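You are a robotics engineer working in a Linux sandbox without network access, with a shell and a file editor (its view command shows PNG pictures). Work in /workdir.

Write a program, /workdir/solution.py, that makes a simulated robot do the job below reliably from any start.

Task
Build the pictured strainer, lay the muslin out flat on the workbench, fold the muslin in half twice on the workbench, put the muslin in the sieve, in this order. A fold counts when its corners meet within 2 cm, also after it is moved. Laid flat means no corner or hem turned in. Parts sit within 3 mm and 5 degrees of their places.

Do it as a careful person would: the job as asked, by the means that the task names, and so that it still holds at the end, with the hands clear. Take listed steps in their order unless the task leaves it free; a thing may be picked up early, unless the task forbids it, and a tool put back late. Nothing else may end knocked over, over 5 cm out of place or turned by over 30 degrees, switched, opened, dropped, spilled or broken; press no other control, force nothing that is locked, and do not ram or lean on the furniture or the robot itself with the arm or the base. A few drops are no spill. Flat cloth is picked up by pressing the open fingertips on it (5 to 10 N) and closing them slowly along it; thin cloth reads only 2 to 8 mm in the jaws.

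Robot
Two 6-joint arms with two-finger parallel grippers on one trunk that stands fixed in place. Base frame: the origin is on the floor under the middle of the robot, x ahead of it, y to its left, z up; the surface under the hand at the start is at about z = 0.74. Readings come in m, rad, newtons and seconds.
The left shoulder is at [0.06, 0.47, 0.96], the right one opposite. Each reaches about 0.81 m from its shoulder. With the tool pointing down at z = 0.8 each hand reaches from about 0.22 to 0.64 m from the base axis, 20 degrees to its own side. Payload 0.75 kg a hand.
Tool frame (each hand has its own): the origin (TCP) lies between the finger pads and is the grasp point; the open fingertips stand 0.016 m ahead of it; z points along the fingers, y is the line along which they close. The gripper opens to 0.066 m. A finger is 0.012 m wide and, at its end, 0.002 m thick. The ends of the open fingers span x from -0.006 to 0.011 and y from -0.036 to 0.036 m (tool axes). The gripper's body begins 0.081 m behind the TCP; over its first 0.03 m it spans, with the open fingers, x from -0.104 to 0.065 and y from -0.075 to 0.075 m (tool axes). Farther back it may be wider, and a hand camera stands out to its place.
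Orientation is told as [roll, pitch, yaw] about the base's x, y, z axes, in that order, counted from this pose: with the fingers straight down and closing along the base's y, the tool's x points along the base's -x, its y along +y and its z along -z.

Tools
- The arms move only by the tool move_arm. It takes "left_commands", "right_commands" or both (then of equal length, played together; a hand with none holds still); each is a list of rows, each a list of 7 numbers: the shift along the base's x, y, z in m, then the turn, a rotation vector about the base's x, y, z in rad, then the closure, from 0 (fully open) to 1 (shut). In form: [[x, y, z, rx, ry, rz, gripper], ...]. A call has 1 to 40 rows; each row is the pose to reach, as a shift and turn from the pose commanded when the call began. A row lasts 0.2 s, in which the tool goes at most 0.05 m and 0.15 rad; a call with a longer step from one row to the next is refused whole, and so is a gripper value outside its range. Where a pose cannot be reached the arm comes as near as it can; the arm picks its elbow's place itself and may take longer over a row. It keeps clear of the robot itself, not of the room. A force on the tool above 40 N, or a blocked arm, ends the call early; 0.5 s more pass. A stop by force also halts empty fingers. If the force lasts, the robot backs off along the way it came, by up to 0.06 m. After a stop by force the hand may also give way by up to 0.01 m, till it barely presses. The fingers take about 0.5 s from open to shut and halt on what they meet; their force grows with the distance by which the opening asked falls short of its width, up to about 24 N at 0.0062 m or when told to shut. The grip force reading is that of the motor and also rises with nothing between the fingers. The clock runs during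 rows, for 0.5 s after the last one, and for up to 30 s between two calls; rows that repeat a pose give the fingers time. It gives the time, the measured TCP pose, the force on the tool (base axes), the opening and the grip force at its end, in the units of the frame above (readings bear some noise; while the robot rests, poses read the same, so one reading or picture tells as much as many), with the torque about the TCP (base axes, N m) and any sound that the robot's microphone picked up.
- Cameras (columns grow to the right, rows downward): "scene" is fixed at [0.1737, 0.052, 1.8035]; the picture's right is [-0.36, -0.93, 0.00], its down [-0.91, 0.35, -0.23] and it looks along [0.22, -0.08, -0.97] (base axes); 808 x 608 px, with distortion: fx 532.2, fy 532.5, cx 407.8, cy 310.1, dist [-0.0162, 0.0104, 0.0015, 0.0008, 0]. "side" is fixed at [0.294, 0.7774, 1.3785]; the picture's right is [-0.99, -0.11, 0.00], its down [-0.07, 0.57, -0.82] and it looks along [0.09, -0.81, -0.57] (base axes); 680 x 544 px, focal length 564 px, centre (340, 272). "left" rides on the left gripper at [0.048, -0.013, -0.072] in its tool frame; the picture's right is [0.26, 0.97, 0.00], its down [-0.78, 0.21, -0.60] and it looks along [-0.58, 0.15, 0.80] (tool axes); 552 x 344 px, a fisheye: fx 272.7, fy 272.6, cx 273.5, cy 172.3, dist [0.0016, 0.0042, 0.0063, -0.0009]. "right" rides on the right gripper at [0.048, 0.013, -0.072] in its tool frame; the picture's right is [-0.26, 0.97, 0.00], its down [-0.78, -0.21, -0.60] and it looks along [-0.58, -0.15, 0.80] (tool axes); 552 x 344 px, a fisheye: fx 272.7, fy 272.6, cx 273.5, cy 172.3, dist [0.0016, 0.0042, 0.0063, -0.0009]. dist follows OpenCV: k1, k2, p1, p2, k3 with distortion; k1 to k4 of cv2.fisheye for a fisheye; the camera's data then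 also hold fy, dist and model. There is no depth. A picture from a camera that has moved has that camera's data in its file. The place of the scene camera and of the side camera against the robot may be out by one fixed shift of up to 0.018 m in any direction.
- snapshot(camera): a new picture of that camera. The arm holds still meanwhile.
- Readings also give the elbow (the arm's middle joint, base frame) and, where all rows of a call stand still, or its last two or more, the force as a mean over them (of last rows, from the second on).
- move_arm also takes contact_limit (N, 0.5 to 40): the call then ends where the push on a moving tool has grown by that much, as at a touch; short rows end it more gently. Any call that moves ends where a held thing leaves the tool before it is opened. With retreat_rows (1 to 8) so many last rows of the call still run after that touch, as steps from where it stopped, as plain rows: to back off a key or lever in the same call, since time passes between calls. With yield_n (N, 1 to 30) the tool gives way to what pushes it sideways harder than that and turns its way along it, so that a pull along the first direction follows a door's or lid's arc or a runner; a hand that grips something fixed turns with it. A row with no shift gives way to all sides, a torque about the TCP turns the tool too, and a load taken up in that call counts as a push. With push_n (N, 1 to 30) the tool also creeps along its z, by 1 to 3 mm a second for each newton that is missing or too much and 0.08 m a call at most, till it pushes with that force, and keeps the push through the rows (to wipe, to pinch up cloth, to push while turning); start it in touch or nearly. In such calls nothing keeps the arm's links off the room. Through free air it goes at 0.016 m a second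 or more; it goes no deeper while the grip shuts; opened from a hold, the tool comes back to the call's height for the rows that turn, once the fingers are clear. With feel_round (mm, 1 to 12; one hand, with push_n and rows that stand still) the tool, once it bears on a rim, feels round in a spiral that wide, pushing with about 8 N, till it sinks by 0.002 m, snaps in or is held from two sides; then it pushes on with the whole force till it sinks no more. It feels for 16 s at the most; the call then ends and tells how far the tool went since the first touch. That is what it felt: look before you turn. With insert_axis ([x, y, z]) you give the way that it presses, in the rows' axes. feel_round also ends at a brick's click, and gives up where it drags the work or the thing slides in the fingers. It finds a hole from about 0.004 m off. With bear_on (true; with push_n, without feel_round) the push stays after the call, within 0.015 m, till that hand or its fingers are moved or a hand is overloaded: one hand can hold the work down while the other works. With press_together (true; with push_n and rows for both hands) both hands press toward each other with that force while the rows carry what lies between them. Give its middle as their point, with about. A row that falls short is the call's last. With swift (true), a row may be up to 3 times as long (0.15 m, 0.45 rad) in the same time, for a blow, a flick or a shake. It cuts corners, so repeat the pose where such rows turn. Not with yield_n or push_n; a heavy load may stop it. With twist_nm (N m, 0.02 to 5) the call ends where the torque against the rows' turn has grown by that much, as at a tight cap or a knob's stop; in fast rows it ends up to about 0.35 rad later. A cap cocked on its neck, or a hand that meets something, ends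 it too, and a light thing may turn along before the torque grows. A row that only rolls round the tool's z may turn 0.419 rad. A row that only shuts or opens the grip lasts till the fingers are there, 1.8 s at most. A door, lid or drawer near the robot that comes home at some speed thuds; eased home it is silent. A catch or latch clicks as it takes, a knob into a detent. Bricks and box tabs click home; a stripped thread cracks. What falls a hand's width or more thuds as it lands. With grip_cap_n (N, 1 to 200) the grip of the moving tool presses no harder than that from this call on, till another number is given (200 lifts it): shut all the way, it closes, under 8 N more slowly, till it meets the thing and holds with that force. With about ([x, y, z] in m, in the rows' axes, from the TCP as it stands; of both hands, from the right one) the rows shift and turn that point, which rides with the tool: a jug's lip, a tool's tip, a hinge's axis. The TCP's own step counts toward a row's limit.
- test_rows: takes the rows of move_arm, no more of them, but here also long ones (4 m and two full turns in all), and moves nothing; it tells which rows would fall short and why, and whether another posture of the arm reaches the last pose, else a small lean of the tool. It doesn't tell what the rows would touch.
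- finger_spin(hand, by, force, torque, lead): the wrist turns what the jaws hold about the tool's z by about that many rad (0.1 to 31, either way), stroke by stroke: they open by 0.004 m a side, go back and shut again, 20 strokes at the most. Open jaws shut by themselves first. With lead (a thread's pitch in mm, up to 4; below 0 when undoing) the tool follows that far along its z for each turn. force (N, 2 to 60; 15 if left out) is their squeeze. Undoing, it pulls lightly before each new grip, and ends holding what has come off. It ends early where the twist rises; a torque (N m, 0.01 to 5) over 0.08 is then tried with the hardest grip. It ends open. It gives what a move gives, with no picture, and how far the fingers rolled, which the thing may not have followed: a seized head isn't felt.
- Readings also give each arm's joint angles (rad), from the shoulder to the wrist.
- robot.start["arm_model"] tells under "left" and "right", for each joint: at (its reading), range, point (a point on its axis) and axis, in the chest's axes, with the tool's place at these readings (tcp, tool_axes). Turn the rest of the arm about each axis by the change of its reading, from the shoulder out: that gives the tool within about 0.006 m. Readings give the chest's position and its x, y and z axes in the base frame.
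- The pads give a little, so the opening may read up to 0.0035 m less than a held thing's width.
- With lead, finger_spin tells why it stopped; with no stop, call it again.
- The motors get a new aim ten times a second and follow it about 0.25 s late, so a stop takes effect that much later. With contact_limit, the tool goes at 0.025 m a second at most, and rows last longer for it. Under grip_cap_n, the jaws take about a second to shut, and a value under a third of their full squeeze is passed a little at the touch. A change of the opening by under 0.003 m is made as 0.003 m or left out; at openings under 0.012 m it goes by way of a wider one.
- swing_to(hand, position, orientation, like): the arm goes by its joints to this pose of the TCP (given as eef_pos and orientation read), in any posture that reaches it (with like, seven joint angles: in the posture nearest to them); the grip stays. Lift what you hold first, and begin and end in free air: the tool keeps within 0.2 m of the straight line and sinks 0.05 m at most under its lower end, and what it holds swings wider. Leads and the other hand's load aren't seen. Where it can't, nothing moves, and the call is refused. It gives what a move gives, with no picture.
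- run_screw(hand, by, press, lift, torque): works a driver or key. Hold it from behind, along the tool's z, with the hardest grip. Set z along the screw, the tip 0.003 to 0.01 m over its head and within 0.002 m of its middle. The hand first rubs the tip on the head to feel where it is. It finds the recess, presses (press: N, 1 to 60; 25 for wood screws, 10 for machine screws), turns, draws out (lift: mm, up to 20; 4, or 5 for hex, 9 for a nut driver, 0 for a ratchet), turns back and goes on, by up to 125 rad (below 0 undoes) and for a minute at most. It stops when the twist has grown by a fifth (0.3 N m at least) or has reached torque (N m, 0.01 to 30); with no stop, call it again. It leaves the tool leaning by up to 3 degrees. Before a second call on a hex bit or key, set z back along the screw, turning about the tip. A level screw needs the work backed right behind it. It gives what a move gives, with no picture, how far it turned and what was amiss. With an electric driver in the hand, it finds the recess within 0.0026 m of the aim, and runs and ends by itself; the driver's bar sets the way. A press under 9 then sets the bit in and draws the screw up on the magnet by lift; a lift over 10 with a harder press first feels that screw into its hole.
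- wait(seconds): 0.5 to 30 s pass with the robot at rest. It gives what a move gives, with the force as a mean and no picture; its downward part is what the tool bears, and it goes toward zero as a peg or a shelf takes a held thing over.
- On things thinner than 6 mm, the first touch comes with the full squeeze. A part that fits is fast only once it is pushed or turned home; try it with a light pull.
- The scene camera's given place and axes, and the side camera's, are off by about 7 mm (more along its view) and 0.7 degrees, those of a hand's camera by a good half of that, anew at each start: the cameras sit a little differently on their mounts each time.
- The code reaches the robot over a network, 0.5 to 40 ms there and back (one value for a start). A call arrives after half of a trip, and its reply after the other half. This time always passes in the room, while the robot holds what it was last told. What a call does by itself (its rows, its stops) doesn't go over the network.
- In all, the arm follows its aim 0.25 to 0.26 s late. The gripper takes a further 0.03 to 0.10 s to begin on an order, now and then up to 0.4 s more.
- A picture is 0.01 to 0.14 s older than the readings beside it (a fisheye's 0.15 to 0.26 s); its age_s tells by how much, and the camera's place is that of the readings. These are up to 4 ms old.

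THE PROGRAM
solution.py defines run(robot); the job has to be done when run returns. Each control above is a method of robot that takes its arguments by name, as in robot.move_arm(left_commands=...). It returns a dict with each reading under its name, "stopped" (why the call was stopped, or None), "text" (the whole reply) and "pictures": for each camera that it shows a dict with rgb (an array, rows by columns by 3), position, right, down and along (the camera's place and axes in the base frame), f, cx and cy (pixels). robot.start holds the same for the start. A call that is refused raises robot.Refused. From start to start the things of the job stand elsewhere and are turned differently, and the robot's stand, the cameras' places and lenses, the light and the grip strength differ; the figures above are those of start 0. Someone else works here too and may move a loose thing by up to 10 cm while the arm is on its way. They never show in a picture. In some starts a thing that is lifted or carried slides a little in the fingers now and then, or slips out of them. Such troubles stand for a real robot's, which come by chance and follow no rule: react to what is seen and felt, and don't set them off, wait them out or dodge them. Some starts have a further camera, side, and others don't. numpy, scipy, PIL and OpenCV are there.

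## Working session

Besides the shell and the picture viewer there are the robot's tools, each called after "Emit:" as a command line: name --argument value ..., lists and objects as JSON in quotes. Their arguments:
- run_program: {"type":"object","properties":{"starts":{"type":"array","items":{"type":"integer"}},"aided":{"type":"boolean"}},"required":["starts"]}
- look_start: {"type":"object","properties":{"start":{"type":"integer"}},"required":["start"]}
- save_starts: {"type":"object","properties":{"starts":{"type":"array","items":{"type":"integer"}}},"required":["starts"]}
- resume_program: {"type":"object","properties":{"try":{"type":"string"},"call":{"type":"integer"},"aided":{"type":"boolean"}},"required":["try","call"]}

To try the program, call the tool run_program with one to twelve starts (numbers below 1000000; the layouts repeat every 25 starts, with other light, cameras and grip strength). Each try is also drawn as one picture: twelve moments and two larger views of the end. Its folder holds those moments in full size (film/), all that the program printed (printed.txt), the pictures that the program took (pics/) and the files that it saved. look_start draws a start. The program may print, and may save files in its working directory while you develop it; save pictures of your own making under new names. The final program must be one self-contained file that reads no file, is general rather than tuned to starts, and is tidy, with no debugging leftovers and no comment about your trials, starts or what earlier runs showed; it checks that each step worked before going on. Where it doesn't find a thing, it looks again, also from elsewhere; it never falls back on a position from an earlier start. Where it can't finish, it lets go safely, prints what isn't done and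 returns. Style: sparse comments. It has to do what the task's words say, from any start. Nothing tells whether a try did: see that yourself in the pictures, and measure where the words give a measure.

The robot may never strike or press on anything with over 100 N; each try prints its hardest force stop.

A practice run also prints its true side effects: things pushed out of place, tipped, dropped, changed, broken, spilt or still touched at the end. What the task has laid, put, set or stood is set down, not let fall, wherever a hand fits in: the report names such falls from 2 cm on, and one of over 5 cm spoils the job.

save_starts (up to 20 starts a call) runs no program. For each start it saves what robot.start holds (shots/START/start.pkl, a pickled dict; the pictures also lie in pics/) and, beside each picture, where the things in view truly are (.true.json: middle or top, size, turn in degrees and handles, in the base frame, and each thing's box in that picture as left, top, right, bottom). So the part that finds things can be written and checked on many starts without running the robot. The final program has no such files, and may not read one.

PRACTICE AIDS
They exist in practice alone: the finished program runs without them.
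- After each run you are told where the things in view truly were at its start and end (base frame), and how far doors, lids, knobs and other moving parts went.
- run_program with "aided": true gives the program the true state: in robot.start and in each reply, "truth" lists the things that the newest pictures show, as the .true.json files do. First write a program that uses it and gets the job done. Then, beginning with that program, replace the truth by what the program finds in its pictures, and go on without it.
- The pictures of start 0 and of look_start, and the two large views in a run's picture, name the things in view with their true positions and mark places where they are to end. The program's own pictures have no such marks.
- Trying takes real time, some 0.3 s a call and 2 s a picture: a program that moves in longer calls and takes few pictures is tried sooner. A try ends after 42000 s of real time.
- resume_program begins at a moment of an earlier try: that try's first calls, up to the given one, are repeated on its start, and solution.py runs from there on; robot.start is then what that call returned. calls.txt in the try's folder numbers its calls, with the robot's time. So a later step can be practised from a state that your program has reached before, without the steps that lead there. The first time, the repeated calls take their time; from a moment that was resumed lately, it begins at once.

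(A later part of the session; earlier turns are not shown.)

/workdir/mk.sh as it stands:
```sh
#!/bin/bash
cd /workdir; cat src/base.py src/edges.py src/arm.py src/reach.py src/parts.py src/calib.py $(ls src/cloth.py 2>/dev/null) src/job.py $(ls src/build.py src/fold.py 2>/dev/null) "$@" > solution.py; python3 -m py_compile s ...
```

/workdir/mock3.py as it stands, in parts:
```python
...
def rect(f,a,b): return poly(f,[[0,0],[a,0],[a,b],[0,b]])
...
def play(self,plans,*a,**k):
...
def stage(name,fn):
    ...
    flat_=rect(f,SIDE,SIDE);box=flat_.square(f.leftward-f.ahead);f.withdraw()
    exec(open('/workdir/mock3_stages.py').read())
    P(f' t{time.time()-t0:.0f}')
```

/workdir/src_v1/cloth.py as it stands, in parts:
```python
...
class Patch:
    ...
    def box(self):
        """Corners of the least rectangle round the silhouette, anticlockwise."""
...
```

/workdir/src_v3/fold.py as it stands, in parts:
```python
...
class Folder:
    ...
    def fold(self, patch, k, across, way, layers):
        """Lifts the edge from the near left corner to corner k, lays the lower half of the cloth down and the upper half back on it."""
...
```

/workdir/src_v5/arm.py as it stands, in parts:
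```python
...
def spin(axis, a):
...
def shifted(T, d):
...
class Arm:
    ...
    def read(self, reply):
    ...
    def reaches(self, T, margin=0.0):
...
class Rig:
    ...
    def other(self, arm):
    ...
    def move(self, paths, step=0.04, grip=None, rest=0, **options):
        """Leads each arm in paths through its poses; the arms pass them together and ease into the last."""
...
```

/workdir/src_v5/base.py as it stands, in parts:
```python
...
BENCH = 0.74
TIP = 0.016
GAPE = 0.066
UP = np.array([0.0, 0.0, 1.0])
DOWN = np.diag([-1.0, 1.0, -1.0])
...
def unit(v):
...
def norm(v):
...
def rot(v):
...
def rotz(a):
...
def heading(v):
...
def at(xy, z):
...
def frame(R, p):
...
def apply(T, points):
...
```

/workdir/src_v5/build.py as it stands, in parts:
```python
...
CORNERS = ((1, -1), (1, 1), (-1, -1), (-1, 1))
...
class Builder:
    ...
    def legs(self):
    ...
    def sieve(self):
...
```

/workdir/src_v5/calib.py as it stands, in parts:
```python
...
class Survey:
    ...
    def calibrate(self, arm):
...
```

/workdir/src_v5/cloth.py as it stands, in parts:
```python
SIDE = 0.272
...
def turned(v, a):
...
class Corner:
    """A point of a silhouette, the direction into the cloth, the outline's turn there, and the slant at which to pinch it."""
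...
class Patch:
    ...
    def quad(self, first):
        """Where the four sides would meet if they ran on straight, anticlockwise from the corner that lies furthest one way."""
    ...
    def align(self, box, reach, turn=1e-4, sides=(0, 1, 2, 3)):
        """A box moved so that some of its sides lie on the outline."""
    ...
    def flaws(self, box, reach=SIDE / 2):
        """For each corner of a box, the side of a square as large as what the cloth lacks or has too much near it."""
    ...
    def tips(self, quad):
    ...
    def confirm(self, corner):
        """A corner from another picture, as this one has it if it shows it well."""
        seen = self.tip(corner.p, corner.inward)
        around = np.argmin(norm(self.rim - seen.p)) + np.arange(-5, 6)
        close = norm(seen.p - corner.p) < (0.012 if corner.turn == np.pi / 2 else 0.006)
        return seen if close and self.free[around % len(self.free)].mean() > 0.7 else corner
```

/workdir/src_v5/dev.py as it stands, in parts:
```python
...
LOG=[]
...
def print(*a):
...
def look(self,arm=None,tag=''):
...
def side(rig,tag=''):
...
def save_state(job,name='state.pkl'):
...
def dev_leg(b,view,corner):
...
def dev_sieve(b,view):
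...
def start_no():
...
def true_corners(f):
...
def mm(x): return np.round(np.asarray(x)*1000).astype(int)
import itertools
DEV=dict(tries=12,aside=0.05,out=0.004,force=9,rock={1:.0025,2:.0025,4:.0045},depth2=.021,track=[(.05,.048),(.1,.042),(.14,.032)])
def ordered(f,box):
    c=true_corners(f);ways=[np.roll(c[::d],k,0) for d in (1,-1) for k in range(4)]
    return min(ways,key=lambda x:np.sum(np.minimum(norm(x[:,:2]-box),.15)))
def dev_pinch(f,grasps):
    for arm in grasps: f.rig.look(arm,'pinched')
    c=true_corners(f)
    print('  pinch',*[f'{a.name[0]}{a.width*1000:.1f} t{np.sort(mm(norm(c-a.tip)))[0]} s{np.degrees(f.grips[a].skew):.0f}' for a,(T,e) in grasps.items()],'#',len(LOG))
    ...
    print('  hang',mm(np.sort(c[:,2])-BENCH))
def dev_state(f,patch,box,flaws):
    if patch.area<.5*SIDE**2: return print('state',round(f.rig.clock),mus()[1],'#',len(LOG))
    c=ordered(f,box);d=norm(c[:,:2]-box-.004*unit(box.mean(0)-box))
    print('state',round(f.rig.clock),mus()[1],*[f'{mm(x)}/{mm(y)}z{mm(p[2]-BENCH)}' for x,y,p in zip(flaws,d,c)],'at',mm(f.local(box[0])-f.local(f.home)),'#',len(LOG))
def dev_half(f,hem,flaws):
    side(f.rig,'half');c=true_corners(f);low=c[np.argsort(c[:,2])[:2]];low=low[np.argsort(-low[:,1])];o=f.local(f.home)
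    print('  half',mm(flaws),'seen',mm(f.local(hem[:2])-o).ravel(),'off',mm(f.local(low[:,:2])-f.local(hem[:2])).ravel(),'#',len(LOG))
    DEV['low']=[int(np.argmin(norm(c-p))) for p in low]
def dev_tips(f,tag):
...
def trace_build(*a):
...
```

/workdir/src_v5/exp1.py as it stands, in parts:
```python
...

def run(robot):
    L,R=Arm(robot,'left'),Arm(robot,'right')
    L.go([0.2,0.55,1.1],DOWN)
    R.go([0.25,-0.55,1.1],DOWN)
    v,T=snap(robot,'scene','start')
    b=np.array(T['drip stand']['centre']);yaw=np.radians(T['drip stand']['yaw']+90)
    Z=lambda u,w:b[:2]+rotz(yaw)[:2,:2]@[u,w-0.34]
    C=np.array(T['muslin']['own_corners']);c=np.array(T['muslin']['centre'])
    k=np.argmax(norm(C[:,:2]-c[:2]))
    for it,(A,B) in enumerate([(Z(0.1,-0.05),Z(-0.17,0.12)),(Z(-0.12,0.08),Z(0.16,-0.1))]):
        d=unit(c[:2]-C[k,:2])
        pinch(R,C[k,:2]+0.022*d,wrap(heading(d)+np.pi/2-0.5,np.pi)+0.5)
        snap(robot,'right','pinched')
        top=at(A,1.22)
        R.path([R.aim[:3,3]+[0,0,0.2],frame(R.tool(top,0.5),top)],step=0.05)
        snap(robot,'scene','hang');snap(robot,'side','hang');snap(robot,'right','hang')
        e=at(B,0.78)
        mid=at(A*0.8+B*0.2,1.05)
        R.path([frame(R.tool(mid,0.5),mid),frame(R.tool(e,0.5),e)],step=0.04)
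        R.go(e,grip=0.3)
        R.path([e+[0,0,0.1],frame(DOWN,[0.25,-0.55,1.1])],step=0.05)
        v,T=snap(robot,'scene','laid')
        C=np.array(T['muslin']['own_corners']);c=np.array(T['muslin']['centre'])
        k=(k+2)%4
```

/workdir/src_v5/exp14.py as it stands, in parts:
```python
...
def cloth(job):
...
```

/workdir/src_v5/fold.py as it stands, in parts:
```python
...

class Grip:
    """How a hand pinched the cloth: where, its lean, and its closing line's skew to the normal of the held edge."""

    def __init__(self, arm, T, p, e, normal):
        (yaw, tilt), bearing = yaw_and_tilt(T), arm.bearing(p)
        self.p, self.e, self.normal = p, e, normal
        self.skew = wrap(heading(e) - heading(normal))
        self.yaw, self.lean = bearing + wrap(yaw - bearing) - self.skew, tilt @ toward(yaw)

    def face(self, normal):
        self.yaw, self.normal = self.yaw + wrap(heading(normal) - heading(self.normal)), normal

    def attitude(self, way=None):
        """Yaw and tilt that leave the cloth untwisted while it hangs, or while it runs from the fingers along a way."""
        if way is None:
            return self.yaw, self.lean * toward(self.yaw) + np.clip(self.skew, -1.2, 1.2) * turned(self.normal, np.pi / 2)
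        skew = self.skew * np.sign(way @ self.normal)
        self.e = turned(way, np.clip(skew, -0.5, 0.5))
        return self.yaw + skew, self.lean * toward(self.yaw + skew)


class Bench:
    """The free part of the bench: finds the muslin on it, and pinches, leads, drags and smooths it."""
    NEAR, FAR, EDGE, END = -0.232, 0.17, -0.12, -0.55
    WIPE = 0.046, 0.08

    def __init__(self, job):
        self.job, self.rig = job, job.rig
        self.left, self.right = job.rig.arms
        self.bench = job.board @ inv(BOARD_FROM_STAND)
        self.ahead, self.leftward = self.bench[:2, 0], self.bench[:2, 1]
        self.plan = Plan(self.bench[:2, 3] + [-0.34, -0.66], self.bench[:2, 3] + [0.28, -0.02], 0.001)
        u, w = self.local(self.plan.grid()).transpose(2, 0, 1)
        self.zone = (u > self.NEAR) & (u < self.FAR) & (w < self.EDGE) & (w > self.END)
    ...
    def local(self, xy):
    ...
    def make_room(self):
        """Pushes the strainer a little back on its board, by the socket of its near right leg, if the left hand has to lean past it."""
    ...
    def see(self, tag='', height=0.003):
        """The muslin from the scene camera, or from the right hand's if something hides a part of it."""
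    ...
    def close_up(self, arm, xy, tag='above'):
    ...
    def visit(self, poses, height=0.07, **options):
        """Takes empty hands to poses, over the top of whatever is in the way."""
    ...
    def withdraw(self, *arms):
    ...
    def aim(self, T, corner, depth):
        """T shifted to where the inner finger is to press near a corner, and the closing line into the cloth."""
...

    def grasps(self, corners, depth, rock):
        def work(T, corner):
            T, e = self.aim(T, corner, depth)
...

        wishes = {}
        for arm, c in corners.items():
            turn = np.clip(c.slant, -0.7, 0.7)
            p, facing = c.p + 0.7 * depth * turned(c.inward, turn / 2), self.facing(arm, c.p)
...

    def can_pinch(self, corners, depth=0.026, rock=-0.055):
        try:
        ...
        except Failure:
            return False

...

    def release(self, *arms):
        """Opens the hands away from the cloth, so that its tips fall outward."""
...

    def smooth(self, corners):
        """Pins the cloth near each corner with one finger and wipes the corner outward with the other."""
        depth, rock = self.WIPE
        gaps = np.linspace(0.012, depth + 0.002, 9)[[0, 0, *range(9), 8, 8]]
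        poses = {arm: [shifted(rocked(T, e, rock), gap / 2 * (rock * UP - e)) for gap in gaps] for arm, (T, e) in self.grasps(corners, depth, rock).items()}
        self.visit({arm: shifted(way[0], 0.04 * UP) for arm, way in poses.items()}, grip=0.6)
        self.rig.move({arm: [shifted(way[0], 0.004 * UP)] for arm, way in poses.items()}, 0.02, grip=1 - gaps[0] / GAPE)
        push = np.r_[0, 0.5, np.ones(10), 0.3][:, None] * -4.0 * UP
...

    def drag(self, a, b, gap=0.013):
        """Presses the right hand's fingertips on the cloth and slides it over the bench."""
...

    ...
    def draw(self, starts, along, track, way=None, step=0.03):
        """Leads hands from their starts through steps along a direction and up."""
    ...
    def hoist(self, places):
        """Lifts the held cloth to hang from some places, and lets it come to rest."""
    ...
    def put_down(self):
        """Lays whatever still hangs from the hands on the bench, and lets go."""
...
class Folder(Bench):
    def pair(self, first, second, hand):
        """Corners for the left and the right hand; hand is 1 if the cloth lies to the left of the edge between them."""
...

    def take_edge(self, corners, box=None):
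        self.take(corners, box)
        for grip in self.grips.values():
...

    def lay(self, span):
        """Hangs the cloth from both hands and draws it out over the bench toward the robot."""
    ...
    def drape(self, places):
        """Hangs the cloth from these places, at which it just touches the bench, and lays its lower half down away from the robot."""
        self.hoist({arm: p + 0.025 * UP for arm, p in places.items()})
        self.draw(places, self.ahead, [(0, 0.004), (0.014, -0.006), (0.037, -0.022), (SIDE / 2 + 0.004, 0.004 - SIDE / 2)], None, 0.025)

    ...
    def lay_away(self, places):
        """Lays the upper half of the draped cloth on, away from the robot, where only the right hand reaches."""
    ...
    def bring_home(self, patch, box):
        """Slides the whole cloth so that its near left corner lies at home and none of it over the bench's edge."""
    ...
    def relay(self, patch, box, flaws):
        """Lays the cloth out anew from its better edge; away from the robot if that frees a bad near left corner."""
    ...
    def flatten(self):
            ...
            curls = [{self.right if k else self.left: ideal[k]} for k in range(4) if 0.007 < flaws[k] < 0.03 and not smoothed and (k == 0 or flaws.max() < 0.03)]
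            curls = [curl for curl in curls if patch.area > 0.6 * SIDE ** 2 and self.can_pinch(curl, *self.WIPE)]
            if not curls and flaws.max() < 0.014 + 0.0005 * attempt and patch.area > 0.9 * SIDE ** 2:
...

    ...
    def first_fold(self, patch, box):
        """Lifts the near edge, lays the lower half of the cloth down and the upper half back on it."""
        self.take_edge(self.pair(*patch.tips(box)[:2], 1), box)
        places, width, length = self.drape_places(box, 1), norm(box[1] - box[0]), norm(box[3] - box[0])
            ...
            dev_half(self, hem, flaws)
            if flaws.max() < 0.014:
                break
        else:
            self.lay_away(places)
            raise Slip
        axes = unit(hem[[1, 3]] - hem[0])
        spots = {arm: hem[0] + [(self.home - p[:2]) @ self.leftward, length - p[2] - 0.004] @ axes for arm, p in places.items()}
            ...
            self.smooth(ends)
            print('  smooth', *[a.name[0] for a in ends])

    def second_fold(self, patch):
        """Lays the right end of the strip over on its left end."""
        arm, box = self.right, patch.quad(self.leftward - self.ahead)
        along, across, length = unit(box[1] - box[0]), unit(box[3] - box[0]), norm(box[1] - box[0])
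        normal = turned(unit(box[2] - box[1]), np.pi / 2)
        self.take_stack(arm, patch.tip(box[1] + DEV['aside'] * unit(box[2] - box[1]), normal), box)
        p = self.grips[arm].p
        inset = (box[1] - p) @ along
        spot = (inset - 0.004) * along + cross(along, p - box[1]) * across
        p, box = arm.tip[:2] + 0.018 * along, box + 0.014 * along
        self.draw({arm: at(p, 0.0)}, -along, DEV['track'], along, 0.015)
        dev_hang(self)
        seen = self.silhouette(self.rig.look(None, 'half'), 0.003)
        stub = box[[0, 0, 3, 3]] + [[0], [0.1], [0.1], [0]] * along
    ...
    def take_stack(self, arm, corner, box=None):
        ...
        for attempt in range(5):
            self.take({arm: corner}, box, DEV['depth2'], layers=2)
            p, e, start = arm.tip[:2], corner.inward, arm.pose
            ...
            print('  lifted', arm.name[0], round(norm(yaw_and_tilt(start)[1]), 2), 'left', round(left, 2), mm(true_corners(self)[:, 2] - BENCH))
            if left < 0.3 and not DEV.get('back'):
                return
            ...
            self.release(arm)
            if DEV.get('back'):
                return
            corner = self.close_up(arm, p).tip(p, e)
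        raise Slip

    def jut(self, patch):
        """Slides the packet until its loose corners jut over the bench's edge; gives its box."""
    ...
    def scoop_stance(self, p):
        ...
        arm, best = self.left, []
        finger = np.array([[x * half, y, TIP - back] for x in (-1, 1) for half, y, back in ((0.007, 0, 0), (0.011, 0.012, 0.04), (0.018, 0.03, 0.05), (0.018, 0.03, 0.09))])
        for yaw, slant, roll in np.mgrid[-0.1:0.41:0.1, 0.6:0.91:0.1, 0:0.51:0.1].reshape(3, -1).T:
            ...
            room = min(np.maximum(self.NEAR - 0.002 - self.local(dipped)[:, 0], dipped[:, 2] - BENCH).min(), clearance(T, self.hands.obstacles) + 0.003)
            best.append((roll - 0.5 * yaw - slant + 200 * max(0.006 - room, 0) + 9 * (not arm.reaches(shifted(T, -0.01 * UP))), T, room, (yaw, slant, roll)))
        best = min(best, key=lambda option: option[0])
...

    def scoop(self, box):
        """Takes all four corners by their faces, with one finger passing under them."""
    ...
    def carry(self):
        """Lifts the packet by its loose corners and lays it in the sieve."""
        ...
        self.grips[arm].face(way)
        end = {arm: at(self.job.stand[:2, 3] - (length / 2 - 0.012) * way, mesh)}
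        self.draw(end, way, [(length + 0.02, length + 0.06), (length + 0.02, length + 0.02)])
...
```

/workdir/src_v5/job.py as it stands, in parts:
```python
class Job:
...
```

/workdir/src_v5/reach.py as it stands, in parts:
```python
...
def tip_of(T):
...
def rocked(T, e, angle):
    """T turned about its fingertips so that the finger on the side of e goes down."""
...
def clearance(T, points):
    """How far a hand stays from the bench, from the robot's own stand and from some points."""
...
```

```bash
cd /workdir && python3 - <<'EOF'
s=open('src/fold.py').read()
def rep(a,b,n=1):
    global s
    assert s.count(a)>=1,a
    s=s.replace(a,b)
def cut(a,b,new):
    global s
    i=s.index(a);j=s.index(b,i) if b else len(s);s=s[:i]+new+s[j:]
rep('''class Grip:''','''class Pinch:
    """Where the fingertips press, counted from the hem inward; how much lower the outer one stands; the force; whether the inner one stays."""

    def __init__(self, outer, inner, lower, force=7.0, pinning=True):
        self.inner, self.gap, self.rock, self.force, self.pinning = inner, inner - outer, -lower / (inner - outer), force, pinning


AT_HEM = [Pinch(-0.006, 0.024, 0.0006), Pinch(-0.007, 0.028, 0.0013), Pinch(-0.009, 0.038, 0.002)]
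TOP_LAYER = [Pinch(0.007, 0.031, 0.0002), Pinch(0.007, 0.036, 0.0007), Pinch(0.008, 0.044, 0.0003)]
BOTH_LAYERS = [Pinch(-0.004, depth, 0.0025, 9.0, False) for depth in (0.021, 0.026)]
WIPE = Pinch(-0.002, 0.046, -0.0038, 4.0)


class Grip:''')
rep("    WIPE = 0.046, 0.08\n","")
cut("    def grasps(self","        wishes = {}",'''    def grasps(self, corners, how):
        def work(T, corner):
            T, e = self.aim(T, corner, depth)
            return [shifted(rocked(T, e, how.rock), -d * e) for d in (how.gap / 2, 0 if how.pinning else how.gap)]

''')
rep("        wishes = {}\n        for arm, c in corners.items():\n            turn","        wishes, depth = {}, how.inner\n        for arm, c in corners.items():\n            turn")
cut("    def can_pinch(self","    def release(self",'''    def can_pinch(self, corners, how=AT_HEM[0]):
        try:
            return bool(self.grasps(corners, how))
        except Failure:
            return False

    def stroke(self, grasps, how, gaps, lift):
        """Presses the fingertips down while they shut or open through these gaps, one of them staying where it is."""
        gaps = np.r_[[gaps[0]] * 2, gaps, [gaps[-1]] * 3]
        poses = {arm: [shifted(rocked(T, e, how.rock), (g / 2 if how.pinning else how.gap - g / 2) * (how.rock * UP - e)) for g in gaps] for arm, (T, e) in grasps.items()}
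        self.rig.move({arm: [shifted(way[0], z * UP) for z in (0.02, 0.005)] for arm, way in poses.items()}, 0.02, grip=1 - gaps[0] / GAPE)
        push = np.r_[0, 0.5, np.ones(len(gaps) - 3), 0.3][:, None] * -how.force * UP
        self.rig.play(poses, {arm: 1 - gaps / GAPE for arm in poses}, {arm: push for arm in poses}, dogged=True)
        self.rig.move({arm: [shifted(way[-1], lift * UP)] for arm, way in poses.items()}, 0.014, dogged=True, gain=0)

    def pinch(self, corners, how, box):
        """Finds each corner again from close by and pinches it; gives the corners as found."""
        grasps, found = self.grasps(corners, how), {}
        self.visit({arm: shifted(T, 0.03 * UP - 0.02 * at(T[:2, 2], 0.0) - 0.7 * how.inner * e) for arm, (T, e) in grasps.items()}, grip=0.2)
        for arm, corner in corners.items():
            near = self.close_up(arm, corner.p + 0.02 * corner.inward)
            found[arm] = near.confirm(corner) if near else corner
            T, e = grasps[arm] = self.aim(grasps[arm][0], found[arm], how.inner)
            offset = near.align(box, 0.012)[0] - box[0] if near and box is not None else 0
            self.grips[arm] = Grip(arm, T, tip_of(T)[:2] - offset, e[:2], turned(corner.inward, corner.slant))
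        self.stroke(grasps, how, np.linspace(how.gap, 0, 7), 0.016)
        dev_pinch(self, grasps, how)
        return found

    def holds(self, arm):
        return arm.grip == 1 and arm.width > 0.00115

    def take(self, corners, ways, box=None):
        for how in ways:
            if self.can_pinch(corners, how):
                corners = {arm: c for arm, c in self.pinch(corners, how, box).items() if not self.holds(arm)}
                if not corners:
                    return
                self.release(*corners)
        raise Slip

''')
cut("    def smooth(self","    def drag(self",'''    def smooth(self, corners):
        """Pins the cloth near each corner with one finger and wipes the corner outward with the other."""
        grasps = self.grasps(corners, WIPE)
        self.visit({arm: shifted(T, 0.04 * UP) for arm, (T, e) in grasps.items()}, grip=0.6)
        self.stroke(grasps, WIPE, np.linspace(0.012, WIPE.gap, 9), 0.04)

''')
rep("self.can_pinch(curl, *self.WIPE)","self.can_pinch(curl, WIPE)")
rep("*self.WIPE","WIPE")
rep('''    def take_edge(self, corners, box=None):
        self.take(corners, box)''','''    def take_edge(self, corners, box=None, ways=AT_HEM):
        self.take(corners, ways, box)''')
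rep("self.take({arm: corner}, box, DEV['depth2'], layers=2)","self.take({arm: corner}, BOTH_LAYERS, box)")
rep('''        self.hoist({arm: p + 0.025 * UP for arm, p in places.items()})
''','''        if DEV['edge']:
            out = self.NEAR - 0.024 - self.local(self.home)[0]
            self.hoist({arm: p + at(out * self.ahead, 0.025) for arm, p in places.items()})
            track = [(out, -0.06), (0.05, -0.075), (0.11, -0.09), (SIDE / 2 + 0.022, -0.095), (SIDE / 2 + 0.004, 0.01 - SIDE / 2)]
            return self.draw(places, self.ahead, track, None, 0.025)
        self.hoist({arm: p + 0.025 * UP for arm, p in places.items()})
''')
rep("self.take_edge(self.pair(*patch.tips(box)[:2], 1), box)","self.take_edge(self.pair(*patch.tips(box)[:2], 1), box, TOP_LAYER if DEV['on'] else AT_HEM)")
rep("""            if flaws.max() < 0.014:
                break
        else:
            self.lay_away(places)
            raise Slip
""","""            if flaws.max() < 0.012 and _:
                break
            DEV['edge'] = not DEV['edge']
""")
rep("""            print('  smooth', *[a.name[0] for a in ends])
""","""            print('  smooth', *[a.name[0] for a in ends])
        return hem

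    def inspect(self, corners):
        grasps = self.grasps(corners, AT_HEM[0])
        for height, back in ((0.04, 0.015), (0.08, 0.0)):
            self.visit({arm: shifted(T, height * UP - 0.8 * height * at(T[:2, 2], 0.0) - back * at(T[:2, 0], 0.0) - 0.012 * e) for arm, (T, e) in grasps.items()}, grip=0.0)
            for arm in corners:
                self.rig.look(arm, 'inspect')

    def unfold(self):
        patch = self.see('strip', 0.005)
        self.take_edge(self.pair(*patch.tips(patch.quad(self.leftward - self.ahead))[:2], 1), None, TOP_LAYER)
        self.lay(SIDE - 0.026)
""")
rep("end = {arm: at(self.job.stand[:2, 3] - (length / 2 - 0.012) * way, mesh)}","end = {arm: at(self.job.stand[:2, 3] - (length / 2 - 0.018) * way - 0.006 * turned(way, np.pi / 2), mesh)}")
rep("if left < 0.3 and not DEV.get('back'):","if left < 0.3:")
rep("""            if DEV.get('back'):
                return
""","")
open('src/fold.py','w').write(s)
s=open('src/cloth.py').read()
rep("return seen if close and self.free[around % len(self.free)].mean() > 0.7 else corner","return Corner(seen.p, corner.inward, corner.turn, corner.slant) if close and self.free[around % len(self.free)].mean() > 0.7 else corner")
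open('src/cloth.py','w').write(s)
s=open('src/dev.py').read()
cut("DEV=dict(","def ordered","DEV=dict(tries=14,aside=0.064,track=[(.05,.048),(.1,.042),(.14,.032)],jut=.032,bite=.02,edge=0,on=0)\n")
cut("def dev_pinch","def dev_state",'''def dev_pinch(f,grasps,how):
    for arm in grasps: f.rig.look(arm,'pinched')
    c=true_corners(f);name=[n+str(w.index(how)) for n,w in (('H',AT_HEM),('T',TOP_LAYER),('B',BOTH_LAYERS)) if how in w][0]
    print('  pinch',name,*[f'{a.name[0]}{a.width*1000:.1f} t{np.sort(mm(norm(c-a.tip)))[0]} s{np.degrees(f.grips[a].skew):.0f}' for a,(T,e) in grasps.items()],'#',len(LOG))
def dev_hang(f):
    f.rig.look(None,'hang');c=true_corners(f);out=[]
    for a in f.rig.arms:
        i=np.argmin(norm(c-a.tip));b=min([(i+1)%4,(i-1)%4],key=lambda m:c[m,2]);out.append(norm(c[b]-a.tip))
    print('  hang',mm(out))
''')
rep("    side(f.rig,'half');c=","    c=")
rep("print('  half',mm(flaws)","print('  half',int(DEV['edge']),mm(flaws)")
open('src/dev.py','w').write(s)
open('src/exp22.py','w').write('''
def run(robot):
    job=Job(robot);rig=job.rig
    job.calibrate();save_state(job)
    b=Builder(job)
    try: b.legs();b.sieve()
    except Failure as e:
        print('FAIL',e);return
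    save_state(job,'built.pkl');print('built',round(rig.clock))
    f=Folder(job);print('home',mm(f.local(f.home)))
    try:
        f.make_room();f.withdraw()
        for k in range(5):
            try:
                DEV['edge']=1;flat_=f.flatten()
                DEV['on']=(k+start_no())%2;DEV['edge']=(k+start_no())//2%2
                hem=f.first_fold(*flat_);axes=unit(hem[[1,3]]-hem[0])
                ends={arm:Corner(hem[i],unit(axes[1]+arm.side*axes[0]),slant=arm.side*np.pi/4) for i,arm in enumerate(rig.arms)}
                if f.can_pinch(ends): f.inspect(ends)
                f.withdraw();dev_tips(f,'fold1')
                if k<2 and rig.clock<750:
                    f.unfold();f.put_down();continue
                f.second_fold(f.see('strip',0.005));f.withdraw();dev_tips(f,'fold2')
                f.scoop(f.jut(f.see('packet',0.006)));f.carry();f.withdraw();dev_tips(f,'end');trace_build('  end', dev_sieve(None, rig.look()), [dev_leg(None, None, c)[1:] for c in CORNERS])
                return
            except Slip:
                print('SLIP');f.put_down()
                if rig.clock>850: return
    except Exception as e:
        import traceback;print('FAIL',repr(e),[(x.name,x.lineno) for x in traceback.extract_tb(e.__traceback__)])
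''')
open('mock3_stages.py','w').write('''true_corners=lambda f:np.zeros((4,3));side=lambda *a:0
DEV['edge']=1
for name,fl in (('A',[0,0,0,.05]),('B',[0,.05,0,0]),('Aaway',[.05,0,0,.05]),('Baway',[.05,.05,0,0])):
    stage(name,lambda:(f.relay(flat_,box,np.array(fl)),f.put_down()))
for k in range(4): stage(f's{k}',lambda:(f.smooth({f.right if k else f.left:flat_.tips(box)[k]}),f.withdraw()))
stage('drag',lambda:(f.bring_home(flat_,box-0.03*f.ahead),f.drag(f.home+[.12,-.08],f.home+[.015,-.015]),f.withdraw()))
DEV['on']=1
stage('f1',lambda:(f.first_fold(flat_,box),f.inspect(f.pair(*flat_.tips(box)[:2],1)),f.withdraw()))
f.take_stack=lambda arm,c,box:f.take({arm:c},BOTH_LAYERS,box)
stage('f2',lambda:(f.second_fold(rect(f,SIDE,SIDE/2)),f.withdraw()))
pk=rect(f,SIDE/2,SIDE/2);flat_.align=lambda b,*a:b
stage('carry',lambda:(f.scoop(f.jut(pk)),f.carry(),f.withdraw()))
P('\\n ',*[l.strip() for l in open('log.txt') if 'stance' in l or 'pull' in l][-2:],end='')
''')
EOF
./mk.sh src/dev.py src/exp22.py; (python3 mock3.py 9 1 0 > /tmp/m1.txt 2>&1 & python3 mock3.py 2 10 3 > /tmp/m2.txt 2>&1; wait); cat /tmp/m1.txt /tmp/m2.txt | cut -c1-260
```

```text
9 [-212 -142] room
  room: make_room rstand(-1,19,21) | make_room robs(-26,10,14) | make_room robs(-11,0,23)
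  f1: visit<inspect gap(-8,18,19)
  carry: scoop lbench(-3,4,7) | scoop lstand(-5,9,12) lbench(-1,9,12)
  pull 0.21 [-0.15 -0.03] stance [0.2 0.6 0.5] -2 1.4 t18
1 [-216 -142] room
  room: make_room robs(-30,13,14) | make_room robs(-11,0,24)
  s0:Failure@grasps 
  pull 0.33 [0. 0.] stance [-0.1  0.6  0.1] 2 0.3 t15
0 [-208 -166] room
  room: make_room robs(-29,12,14) | make_room robs(-11,0,24)
  carry: scoop lstand(-1,0,7)
  stance [-0.1  0.6  0.1] 2 0.3 pull 0.3 [0. 0.] t16
2 [-216 -238]
  f1: stroke gap(1,1,4) | stroke gap(1,0,14) | visit<inspect gap(2,7,8)
  pull 0.25 [0. 0.] stance [0.2 0.6 0.1] 9 -0.6 t16
10 [-188 -182]
  carry: visit<scoop lstand(-1,14,15) | scoop lstand(-1,0,7)
  pull 0.33 [0. 0.] stance [-0.1  0.6  0.1] 2 0.3 t17
3 [-216 -142] room
  room: make_room robs(-26,10,14) | make_room robs(-10,0,24)
  pull 0.3 [0. 0.] stance [0.4 0.7 0. ] 7 -0.9 t16
```

```bash
cd /workdir && python3 - <<'EOF'
s=open('src/fold.py').read()
i=s.index("        finger = np.array([[x * half");j=s.index("            best.append(")
s=s[:i]+'''        finger = np.array([[x * (0.006 + 0.12 * back), 0.3 * back, TIP - back] for x in (-1, 1) for back in np.arange(0, 0.045, 0.004)]
                          + [[x * 0.018, 0.026, TIP - 0.05] for x in (-1, 1)])
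        for yaw, slant, roll in np.mgrid[-0.4:0.41:0.1, 0.5:0.91:0.1, 0:0.51:0.05].reshape(3, -1).T:
            R = rotz(heading(self.ahead) + yaw) @ spin(1, roll) @ rot([-slant, 0, 0]) @ DOWN
            T = frame(R, at(p, BENCH - 0.003) - TIP * R[:, 2])
            dipped = apply(shifted(T, -0.017 * UP), finger)
            room = min(np.maximum(self.NEAR - 0.002 - self.local(dipped)[:, 0], dipped[:, 2] - BENCH).min(),
                       *(clearance(shifted(T, d), self.hands.obstacles) + 0.003 for d in (0, at(0.035 * self.leftward, 0.0) - 0.03 * R[:, 1])))
'''+s[j:]
s=s.replace("roll - 0.5 * yaw - slant + 200","roll - 0.5 * yaw - 2 * slant + 200")
open('src/fold.py','w').write(s)
EOF
./mk.sh src/dev.py src/exp22.py; (python3 mock3.py 9 1 5 > /tmp/m1.txt 2>&1 & python3 mock3.py 4 10 3 > /tmp/m2.txt 2>&1; wait); cat /tmp/m1.txt /tmp/m2.txt | grep -v "room:" | cut -c1-260
```

```text
9 [-212 -142] room
  f1: visit<inspect gap(-8,18,19)
  carry: scoop lstand(-2,7,8) lq1(7,8) | scoop lstand(-3,1,12) lq1(3,12)
  stance [-0.1  0.6  0.2] 0 0.2 pull 0.35 [0. 0.] t17
1 [-216 -142] room
  s0:Failure@grasps 
  pull 0.21 [0. 0.] stance [0.4 0.7 0. ] 7 -1.6 t15
5 [-192 -182]
  f1: visit<inspect gap(3,7,8)
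  pull 0.28 [0. 0.] stance [0.  0.6 0. ] 6 -1.1 t16
4 [-188 -182]
  pull 0.35 [0. 0.] stance [0.  0.6 0. ] 6 -1.1 t17
10 [-188 -182]
  carry: visit<scoop lobs(0,16,18)
  pull 0.33 [0. 0.] stance [0.4 0.5 0.5] 5 -0.5 t17
3 [-216 -142] room
  pull 0.3 [0. 0.] stance [0.4 0.7 0. ] 7 -1.6 t15
```

```bash
cd /workdir && python3 - <<'EOF'
s=open('src/fold.py').read()
s=s.replace("not arm.reaches(shifted(T, -0.01 * UP))","not arm.reaches(shifted(T, -0.012 * UP - 0.025 * R[:, 1]))")
s=s.replace("roll - 0.5 * yaw - 2 * slant + 200","1.5 * roll - 0.5 * yaw - 2 * slant + 200")
s=s.replace("T, height * UP - 0.8 * height * at(T[:2, 2], 0.0) - back * at(T[:2, 0], 0.0) - 0.012 * e)","T, height * UP - 0.8 * height * at(T[:2, 2], 0.0) - back * at(T[:2, 0], 0.0) - 0.012 * e)").replace("((0.04, 0.015), (0.08, 0.0))","((0.04, 0.0), (0.08, 0.0))")
open('src/fold.py','w').write(s)
EOF
./mk.sh src/dev.py src/exp22.py; (python3 mock3.py 9 > /tmp/m1.txt 2>&1 & python3 mock3.py 10 > /tmp/m2.txt 2>&1; wait); cat /tmp/m1.txt /tmp/m2.txt | grep -v "room:" | cut -c1-260
```

```text
9 [-212 -142] room
  carry: visit<scoop lstand(-3,15,16) | scoop lstand(-6,6,7) | scoop lstand(-6,0,12) lbench(0,9,12) | scoop lstand(0,0,4)
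  pull 0.21 [-0.15 -0.03] stance [-0.1  0.7  0.2] -3 0.7 t16
10 [-188 -182]
  carry: visit<scoop lstand(-1,15,16) | scoop lstand(-1,0,7)
  pull 0.33 [0. 0.] stance [-0.1  0.6  0.1] 2 -0.3 t17
```

Emit:
run_program --starts '[9,1,2,10,4,0]' --aided true

```text
start 9: the program ran to its end; ended at 601 s after 386 calls; force stops 1, the hardest at 62 N; side effects: none; picture: runs/046_start9/film.png
truly, at the start (base frame, m): bamboo leg middle [0.329, 0.134, 0.81], turned 85.0 degrees; bamboo leg middle [0.324, 0.074, 0.81], turned 85.0 degrees; bamboo leg middle [0.318, 0.014, 0.81], turned 85.0 degrees; bamboo leg middle [0.313, -0.046, 0.81], turned 85.0 degrees; sieve middle [0.579, 0.204, 0.772], turned -97.0 degrees; muslin middle [0.324, -0.351, 0.758], its own corners [[0.412, -0.332, 0.745], [0.351, -0.282, 0.741], [0.24, -0.344, 0.743], [0.33, -0.441, 0.74]], 21% lying open; workbench top [0.559, -0.304, 0.74], turned 85.0 degrees; sieve top [0.579, 0.204, 0.772], turned 83.0 degrees; parts board middle [0.451, 0.092, 0.75], turned -95.0 degrees; drip stand middle [0.475, -0.03, 0.771], turned -95.0 degrees; basket middle [0.307, -0.653, 0.765], turned -95.0 degrees; steel platter middle [0.481, -0.669, 0.752], turned -95.0 degrees
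truly, at the end (base frame, m): bamboo leg middle [0.627, 0.092, 0.816], turned 141.0 degrees; bamboo leg middle [0.452, 0.111, 0.816], turned 87.0 degrees; bamboo leg middle [0.433, -0.064, 0.816], turned 70.0 degrees; bamboo leg middle [0.608, -0.083, 0.816], turned 59.0 degrees; sieve middle [0.53, 0.014, 0.883], turned -96.0 degrees; muslin middle [0.325, -0.298, 0.747], its own corners [[0.234, -0.419, 0.747], [0.435, -0.298, 0.759], [0.268, -0.134, 0.741], [0.411, -0.338, 0.741]], 43% lying open; workbench top [0.559, -0.304, 0.74], turned 85.0 degrees; sieve top [0.53, 0.014, 0.883], turned 84.0 degrees; basket middle [0.307, -0.653, 0.765], turned -95.0 degrees; parts board middle [0.451, 0.092, 0.75], turned -95.0 degrees; steel platter middle [0.481, -0.669, 0.752], turned -95.0 degrees; drip stand middle [0.53, 0.014, 0.771], turned -96.0 degrees; small balance middle [0.398, -0.877, 0.772], turned -95.0 degrees
truly, parts that move: yellow key slides from 0 (shut) to 2 (open) mm: -0 at the start, -0 to -0 on the way, -0 at the end

start 1: the program ran to its end; ended at 550 s after 354 calls; force stops 2, the hardest at 40 N; side effects: none; picture: runs/046_start1/film.png
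truly, at the start (base frame, m): bamboo leg middle [0.395, 0.148, 0.81], turned 85.0 degrees; bamboo leg middle [0.391, 0.088, 0.81], turned 85.0 degrees; bamboo leg middle [0.386, 0.028, 0.81], turned 85.0 degrees; bamboo leg middle [0.381, -0.032, 0.81], turned 85.0 degrees; sieve middle [0.58, 0.251, 0.772], turned -92.0 degrees; muslin middle [0.426, -0.311, 0.761], its own corners [[0.517, -0.313, 0.748], [0.454, -0.26, 0.741], [0.347, -0.268, 0.742], [0.426, -0.421, 0.747]], 22% lying open; workbench top [0.63, -0.288, 0.74], turned 85.0 degrees; sieve top [0.58, 0.251, 0.772], turned 88.0 degrees; parts board middle [0.518, 0.108, 0.75], turned -95.0 degrees; drip stand middle [0.543, -0.015, 0.771], turned -95.0 degrees
truly, at the end (base frame, m): bamboo leg middle [0.69, 0.136, 0.816], turned 140.0 degrees; bamboo leg middle [0.514, 0.142, 0.816], turned 93.0 degrees; bamboo leg middle [0.508, -0.034, 0.816], turned 74.0 degrees; bamboo leg middle [0.684, -0.04, 0.816], turned 66.0 degrees; sieve middle [0.599, 0.051, 0.883], turned -92.0 degrees; muslin middle [0.443, -0.261, 0.742], its own corners [[0.313, -0.401, 0.746], [0.557, -0.382, 0.741], [0.572, -0.126, 0.756], [0.318, -0.144, 0.741]], 96% lying open; workbench top [0.63, -0.288, 0.74], turned 85.0 degrees; sieve top [0.599, 0.051, 0.883], turned 88.0 degrees; basket middle [0.382, -0.639, 0.765], turned -95.0 degrees; parts board middle [0.518, 0.115, 0.75], turned -94.0 degrees; steel platter middle [0.557, -0.653, 0.752], turned -95.0 degrees; drip stand middle [0.599, 0.051, 0.771], turned -92.0 degrees; small balance middle [0.476, -0.862, 0.772], turned -95.0 degrees; yellow key middle [0.395, -0.906, 0.773], slid to -0.0 (shut 0.0, open 0.002)
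truly, parts that move: yellow key slides from 0 (shut) to 2 (open) mm: -0 at the start, -0 to -0 on the way, -0 at the end

start 2: the program ran to its end; ended at 747 s after 495 calls; force stops 1, the hardest at 40 N; side effects: none; picture: runs/046_start2/film.png
truly, at the start (base frame, m): bamboo leg middle [0.392, 0.387, 0.81], turned 87.0 degrees; bamboo leg middle [0.389, 0.327, 0.81], turned 87.0 degrees; bamboo leg middle [0.385, 0.267, 0.81], turned 87.0 degrees; bamboo leg middle [0.382, 0.207, 0.81], turned 87.0 degrees; sieve middle [0.557, 0.467, 0.772], turned -93.0 degrees; muslin middle [0.46, -0.065, 0.761], its own corners [[0.55, -0.058, 0.748], [0.495, -0.015, 0.741], [0.384, -0.01, 0.741], [0.458, -0.168, 0.741]], 22% lying open; workbench top [0.637, -0.043, 0.74], turned 87.0 degrees; sieve top [0.557, 0.467, 0.772], turned 87.0 degrees; parts board middle [0.515, 0.35, 0.75], turned -93.0 degrees; drip stand middle [0.543, 0.228, 0.771], turned -93.0 degrees; basket middle [0.397, -0.4, 0.765], turned -93.0 degrees
truly, at the end (base frame, m): bamboo leg middle [0.624, 0.137, 0.816], turned 126.0 degrees; bamboo leg middle [0.634, 0.313, 0.816], turned 117.0 degrees; bamboo leg middle [0.448, 0.147, 0.816], turned 91.0 degrees; bamboo leg middle [0.458, 0.323, 0.816], turned 106.0 degrees; sieve middle [0.542, 0.23, 0.883], turned -93.0 degrees; muslin middle [0.371, -0.144, 0.746], its own corners [[0.458, -0.198, 0.741], [0.314, -0.002, 0.753], [0.502, -0.095, 0.741], [0.366, -0.238, 0.76]], 50% lying open; workbench top [0.637, -0.043, 0.74], turned 87.0 degrees; sieve top [0.542, 0.23, 0.883], turned 87.0 degrees; basket middle [0.397, -0.4, 0.765], turned -93.0 degrees; parts board middle [0.515, 0.35, 0.75],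 turned -93.0 degrees; steel platter middle [0.572, -0.41, 0.752], turned -93.0 degrees; drip stand middle [0.541, 0.23, 0.771], turned -93.0 degrees; small balance middle [0.496, -0.621, 0.772], turned -93.0 degrees; yellow key middle [0.416, -0.666, 0.773], slid to -0.0 (shut 0.0, open 0.002)
truly, parts that move: yellow key slides from 0 (shut) to 2 (open) mm: -0 at the start, -0 to -0 on the way, -0 at the end

start 10: the program ran to its end; ended at 847 s after 572 calls; force stops 0; side effects: none; picture: runs/046_start10/film.png
truly, at the start (base frame, m): bamboo leg middle [0.309, 0.25, 0.81], turned 92.0 degrees; bamboo leg middle [0.311, 0.19, 0.81], turned 92.0 degrees; bamboo leg middle [0.313, 0.13, 0.81], turned 92.0 degrees; bamboo leg middle [0.315, 0.07, 0.81], turned 92.0 degrees; sieve middle [0.451, 0.341, 0.772], turned -172.0 degrees; muslin middle [0.469, -0.16, 0.757], its own corners [[0.566, -0.152, 0.741], [0.506, -0.091, 0.741], [0.41, -0.083, 0.742], [0.453, -0.269, 0.743]], 27% lying open; workbench top [0.593, -0.155, 0.74], turned 92.0 degrees; sieve top [0.451, 0.341, 0.772], turned 8.0 degrees; drip stand middle [0.474, 0.106, 0.771], turned -88.0 degrees; parts board middle [0.435, 0.224, 0.75], turned -88.0 degrees
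truly, at the end (base frame, m): bamboo leg middle [0.564, 0.021, 0.816], turned 151.0 degrees; bamboo leg middle [0.566, 0.197, 0.816], turned 110.0 degrees; bamboo leg middle [0.388, 0.022, 0.816], turned 93.0 degrees; bamboo leg middle [0.39, 0.198, 0.816], turned 121.0 degrees; sieve middle [0.478, 0.109, 0.883], turned 180.0 degrees; muslin middle [0.393, -0.224, 0.748], its own corners [[0.308, -0.343, 0.743], [0.502, -0.208, 0.76], [0.306, -0.08, 0.741], [0.474, -0.237, 0.746]], 41% lying open; workbench top [0.593, -0.155, 0.74], turned 92.0 degrees; sieve top [0.478, 0.109, 0.883], turned 90.0 degrees; basket middle [0.387, -0.533, 0.765], turned -88.0 degrees; steel platter middle [0.562, -0.527, 0.752], turned -88.0 degrees; parts board middle [0.435, 0.225, 0.75], turned -88.0 degrees; drip stand middle [0.477, 0.109, 0.771], turned -90.0 degrees; small balance middle [0.507, -0.744, 0.772], turned -88.0 degrees; yellow key middle [0.43, -0.797, 0.773], slid to -0.0 (shut 0.0, open 0.002)
truly, parts that move: yellow key slides from 0 (shut) to 2 (open) mm: -0 at the start, -0 to -0 on the way, -0 at the end

start 4: the program ran to its end; ended at 150 s after 121 calls; force stops 0; side effects: strain leg2 is still touched; picture: runs/046_start4/film.png
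truly, at the start (base frame, m): bamboo leg middle [0.324, 0.265, 0.81], turned 93.0 degrees; bamboo leg middle [0.327, 0.205, 0.81], turned 93.0 degrees; bamboo leg middle [0.33, 0.145, 0.81], turned 93.0 degrees; bamboo leg middle [0.333, 0.086, 0.81], turned 93.0 degrees; sieve middle [0.48, 0.363, 0.772], turned -87.0 degrees; muslin middle [0.525, -0.177, 0.761], its own corners [[0.617, -0.199, 0.753], [0.577, -0.119, 0.74], [0.462, -0.1, 0.741], [0.528, -0.247, 0.741]], 23% lying open; workbench top [0.613, -0.136, 0.74], turned 93.0 degrees; sieve top [0.48, 0.363, 0.772], turned 93.0 degrees; drip stand middle [0.491, 0.123, 0.771], turned -87.0 degrees; parts board middle [0.451, 0.241, 0.75], turned -87.0 degrees; leaflet middle [0.779, 0.214, 0.873], turned -76.0 degrees
truly, at the end (base frame, m): bamboo leg middle [0.575, 0.0, 0.816], turned 134.0 degrees; bamboo leg middle [0.578, 0.049, 0.816], turned 158.0 degrees; bamboo leg middle [0.205, 0.546, 1.112], turned 154.0 degrees; bamboo leg middle [0.333, 0.086, 0.81], turned 93.0 degrees; sieve middle [0.48, 0.363, 0.772], turned -87.0 degrees; muslin middle [0.525, -0.177, 0.761], its own corners [[0.617, -0.199, 0.753], [0.577, -0.119, 0.74], [0.462, -0.1, 0.741], [0.528, -0.247, 0.741]], 23% lying open; workbench top [0.613, -0.136, 0.74], turned 93.0 degrees; sieve top [0.48, 0.363, 0.772], turned 93.0 degrees; basket middle [0.412, -0.516, 0.765], turned -87.0 degrees; folded yellow t-shirt middle [0.437, 0.692, 0.769], turned -86.0 degrees; folded yellow t-shirt middle [0.454, 0.698, 0.749], turned -89.0 degrees

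start 0: the program ran to its end; ended at 426 s after 288 calls; force stops 0; side effects: none; picture: runs/046_start0/film.png
truly, at the start (base frame, m): bamboo leg middle [0.314, 0.178, 0.81], turned 91.0 degrees; bamboo leg middle [0.315, 0.118, 0.81], turned 91.0 degrees; bamboo leg middle [0.317, 0.058, 0.81], turned 91.0 degrees; bamboo leg middle [0.318, -0.002, 0.81], turned 91.0 degrees; sieve middle [0.529, 0.282, 0.772], turned -100.0 degrees; muslin middle [0.435, -0.242, 0.758], its own corners [[0.53, -0.269, 0.742], [0.497, -0.192, 0.741], [0.368, -0.155, 0.742], [0.414, -0.341, 0.741]], 26% lying open; workbench top [0.593, -0.23, 0.74], turned 91.0 degrees; sieve top [0.529, 0.282, 0.772], turned 80.0 degrees; parts board middle [0.44, 0.151, 0.75], turned -89.0 degrees; drip stand middle [0.478, 0.032, 0.771], turned -89.0 degrees; basket middle [0.384, -0.605, 0.765], turned -89.0 degrees
truly, at the end (base frame, m): bamboo leg middle [0.611, 0.173, 0.816], turned 104.0 degrees; bamboo leg middle [0.435, 0.169, 0.816], turned 98.0 degrees; bamboo leg middle [0.439, -0.007, 0.816], turned 79.0 degrees; bamboo leg middle [0.615, -0.003, 0.816], turned 69.0 degrees; sieve middle [0.525, 0.084, 0.883], turned -89.0 degrees; muslin middle [0.4, -0.295, 0.745], its own corners [[0.271, -0.404, 0.741], [0.526, -0.393, 0.756], [0.365, -0.206, 0.781], [0.311, -0.243, 0.743]], 60% lying open; workbench top [0.593, -0.23, 0.74], turned 91.0 degrees; sieve top [0.525, 0.084, 0.883], turned 91.0 degrees; basket middle [0.384, -0.605, 0.765], turned -89.0 degrees; steel platter middle [0.559, -0.601, 0.752], turned -89.0 degrees; parts board middle [0.44, 0.151, 0.75], turned -89.0 degrees; small balance middle [0.501, -0.817, 0.772], turned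 -89.0 degrees; drip stand middle [0.525, 0.083, 0.771], turned -89.0 degrees; yellow key middle [0.425, -0.869, 0.773], slid to -0.0 (shut 0.0, open 0.002)
truly, parts that move: yellow key slides from 0 (shut) to 2 (open) mm: -0 at the start, -0 to -0 on the way, -0 at the end
```

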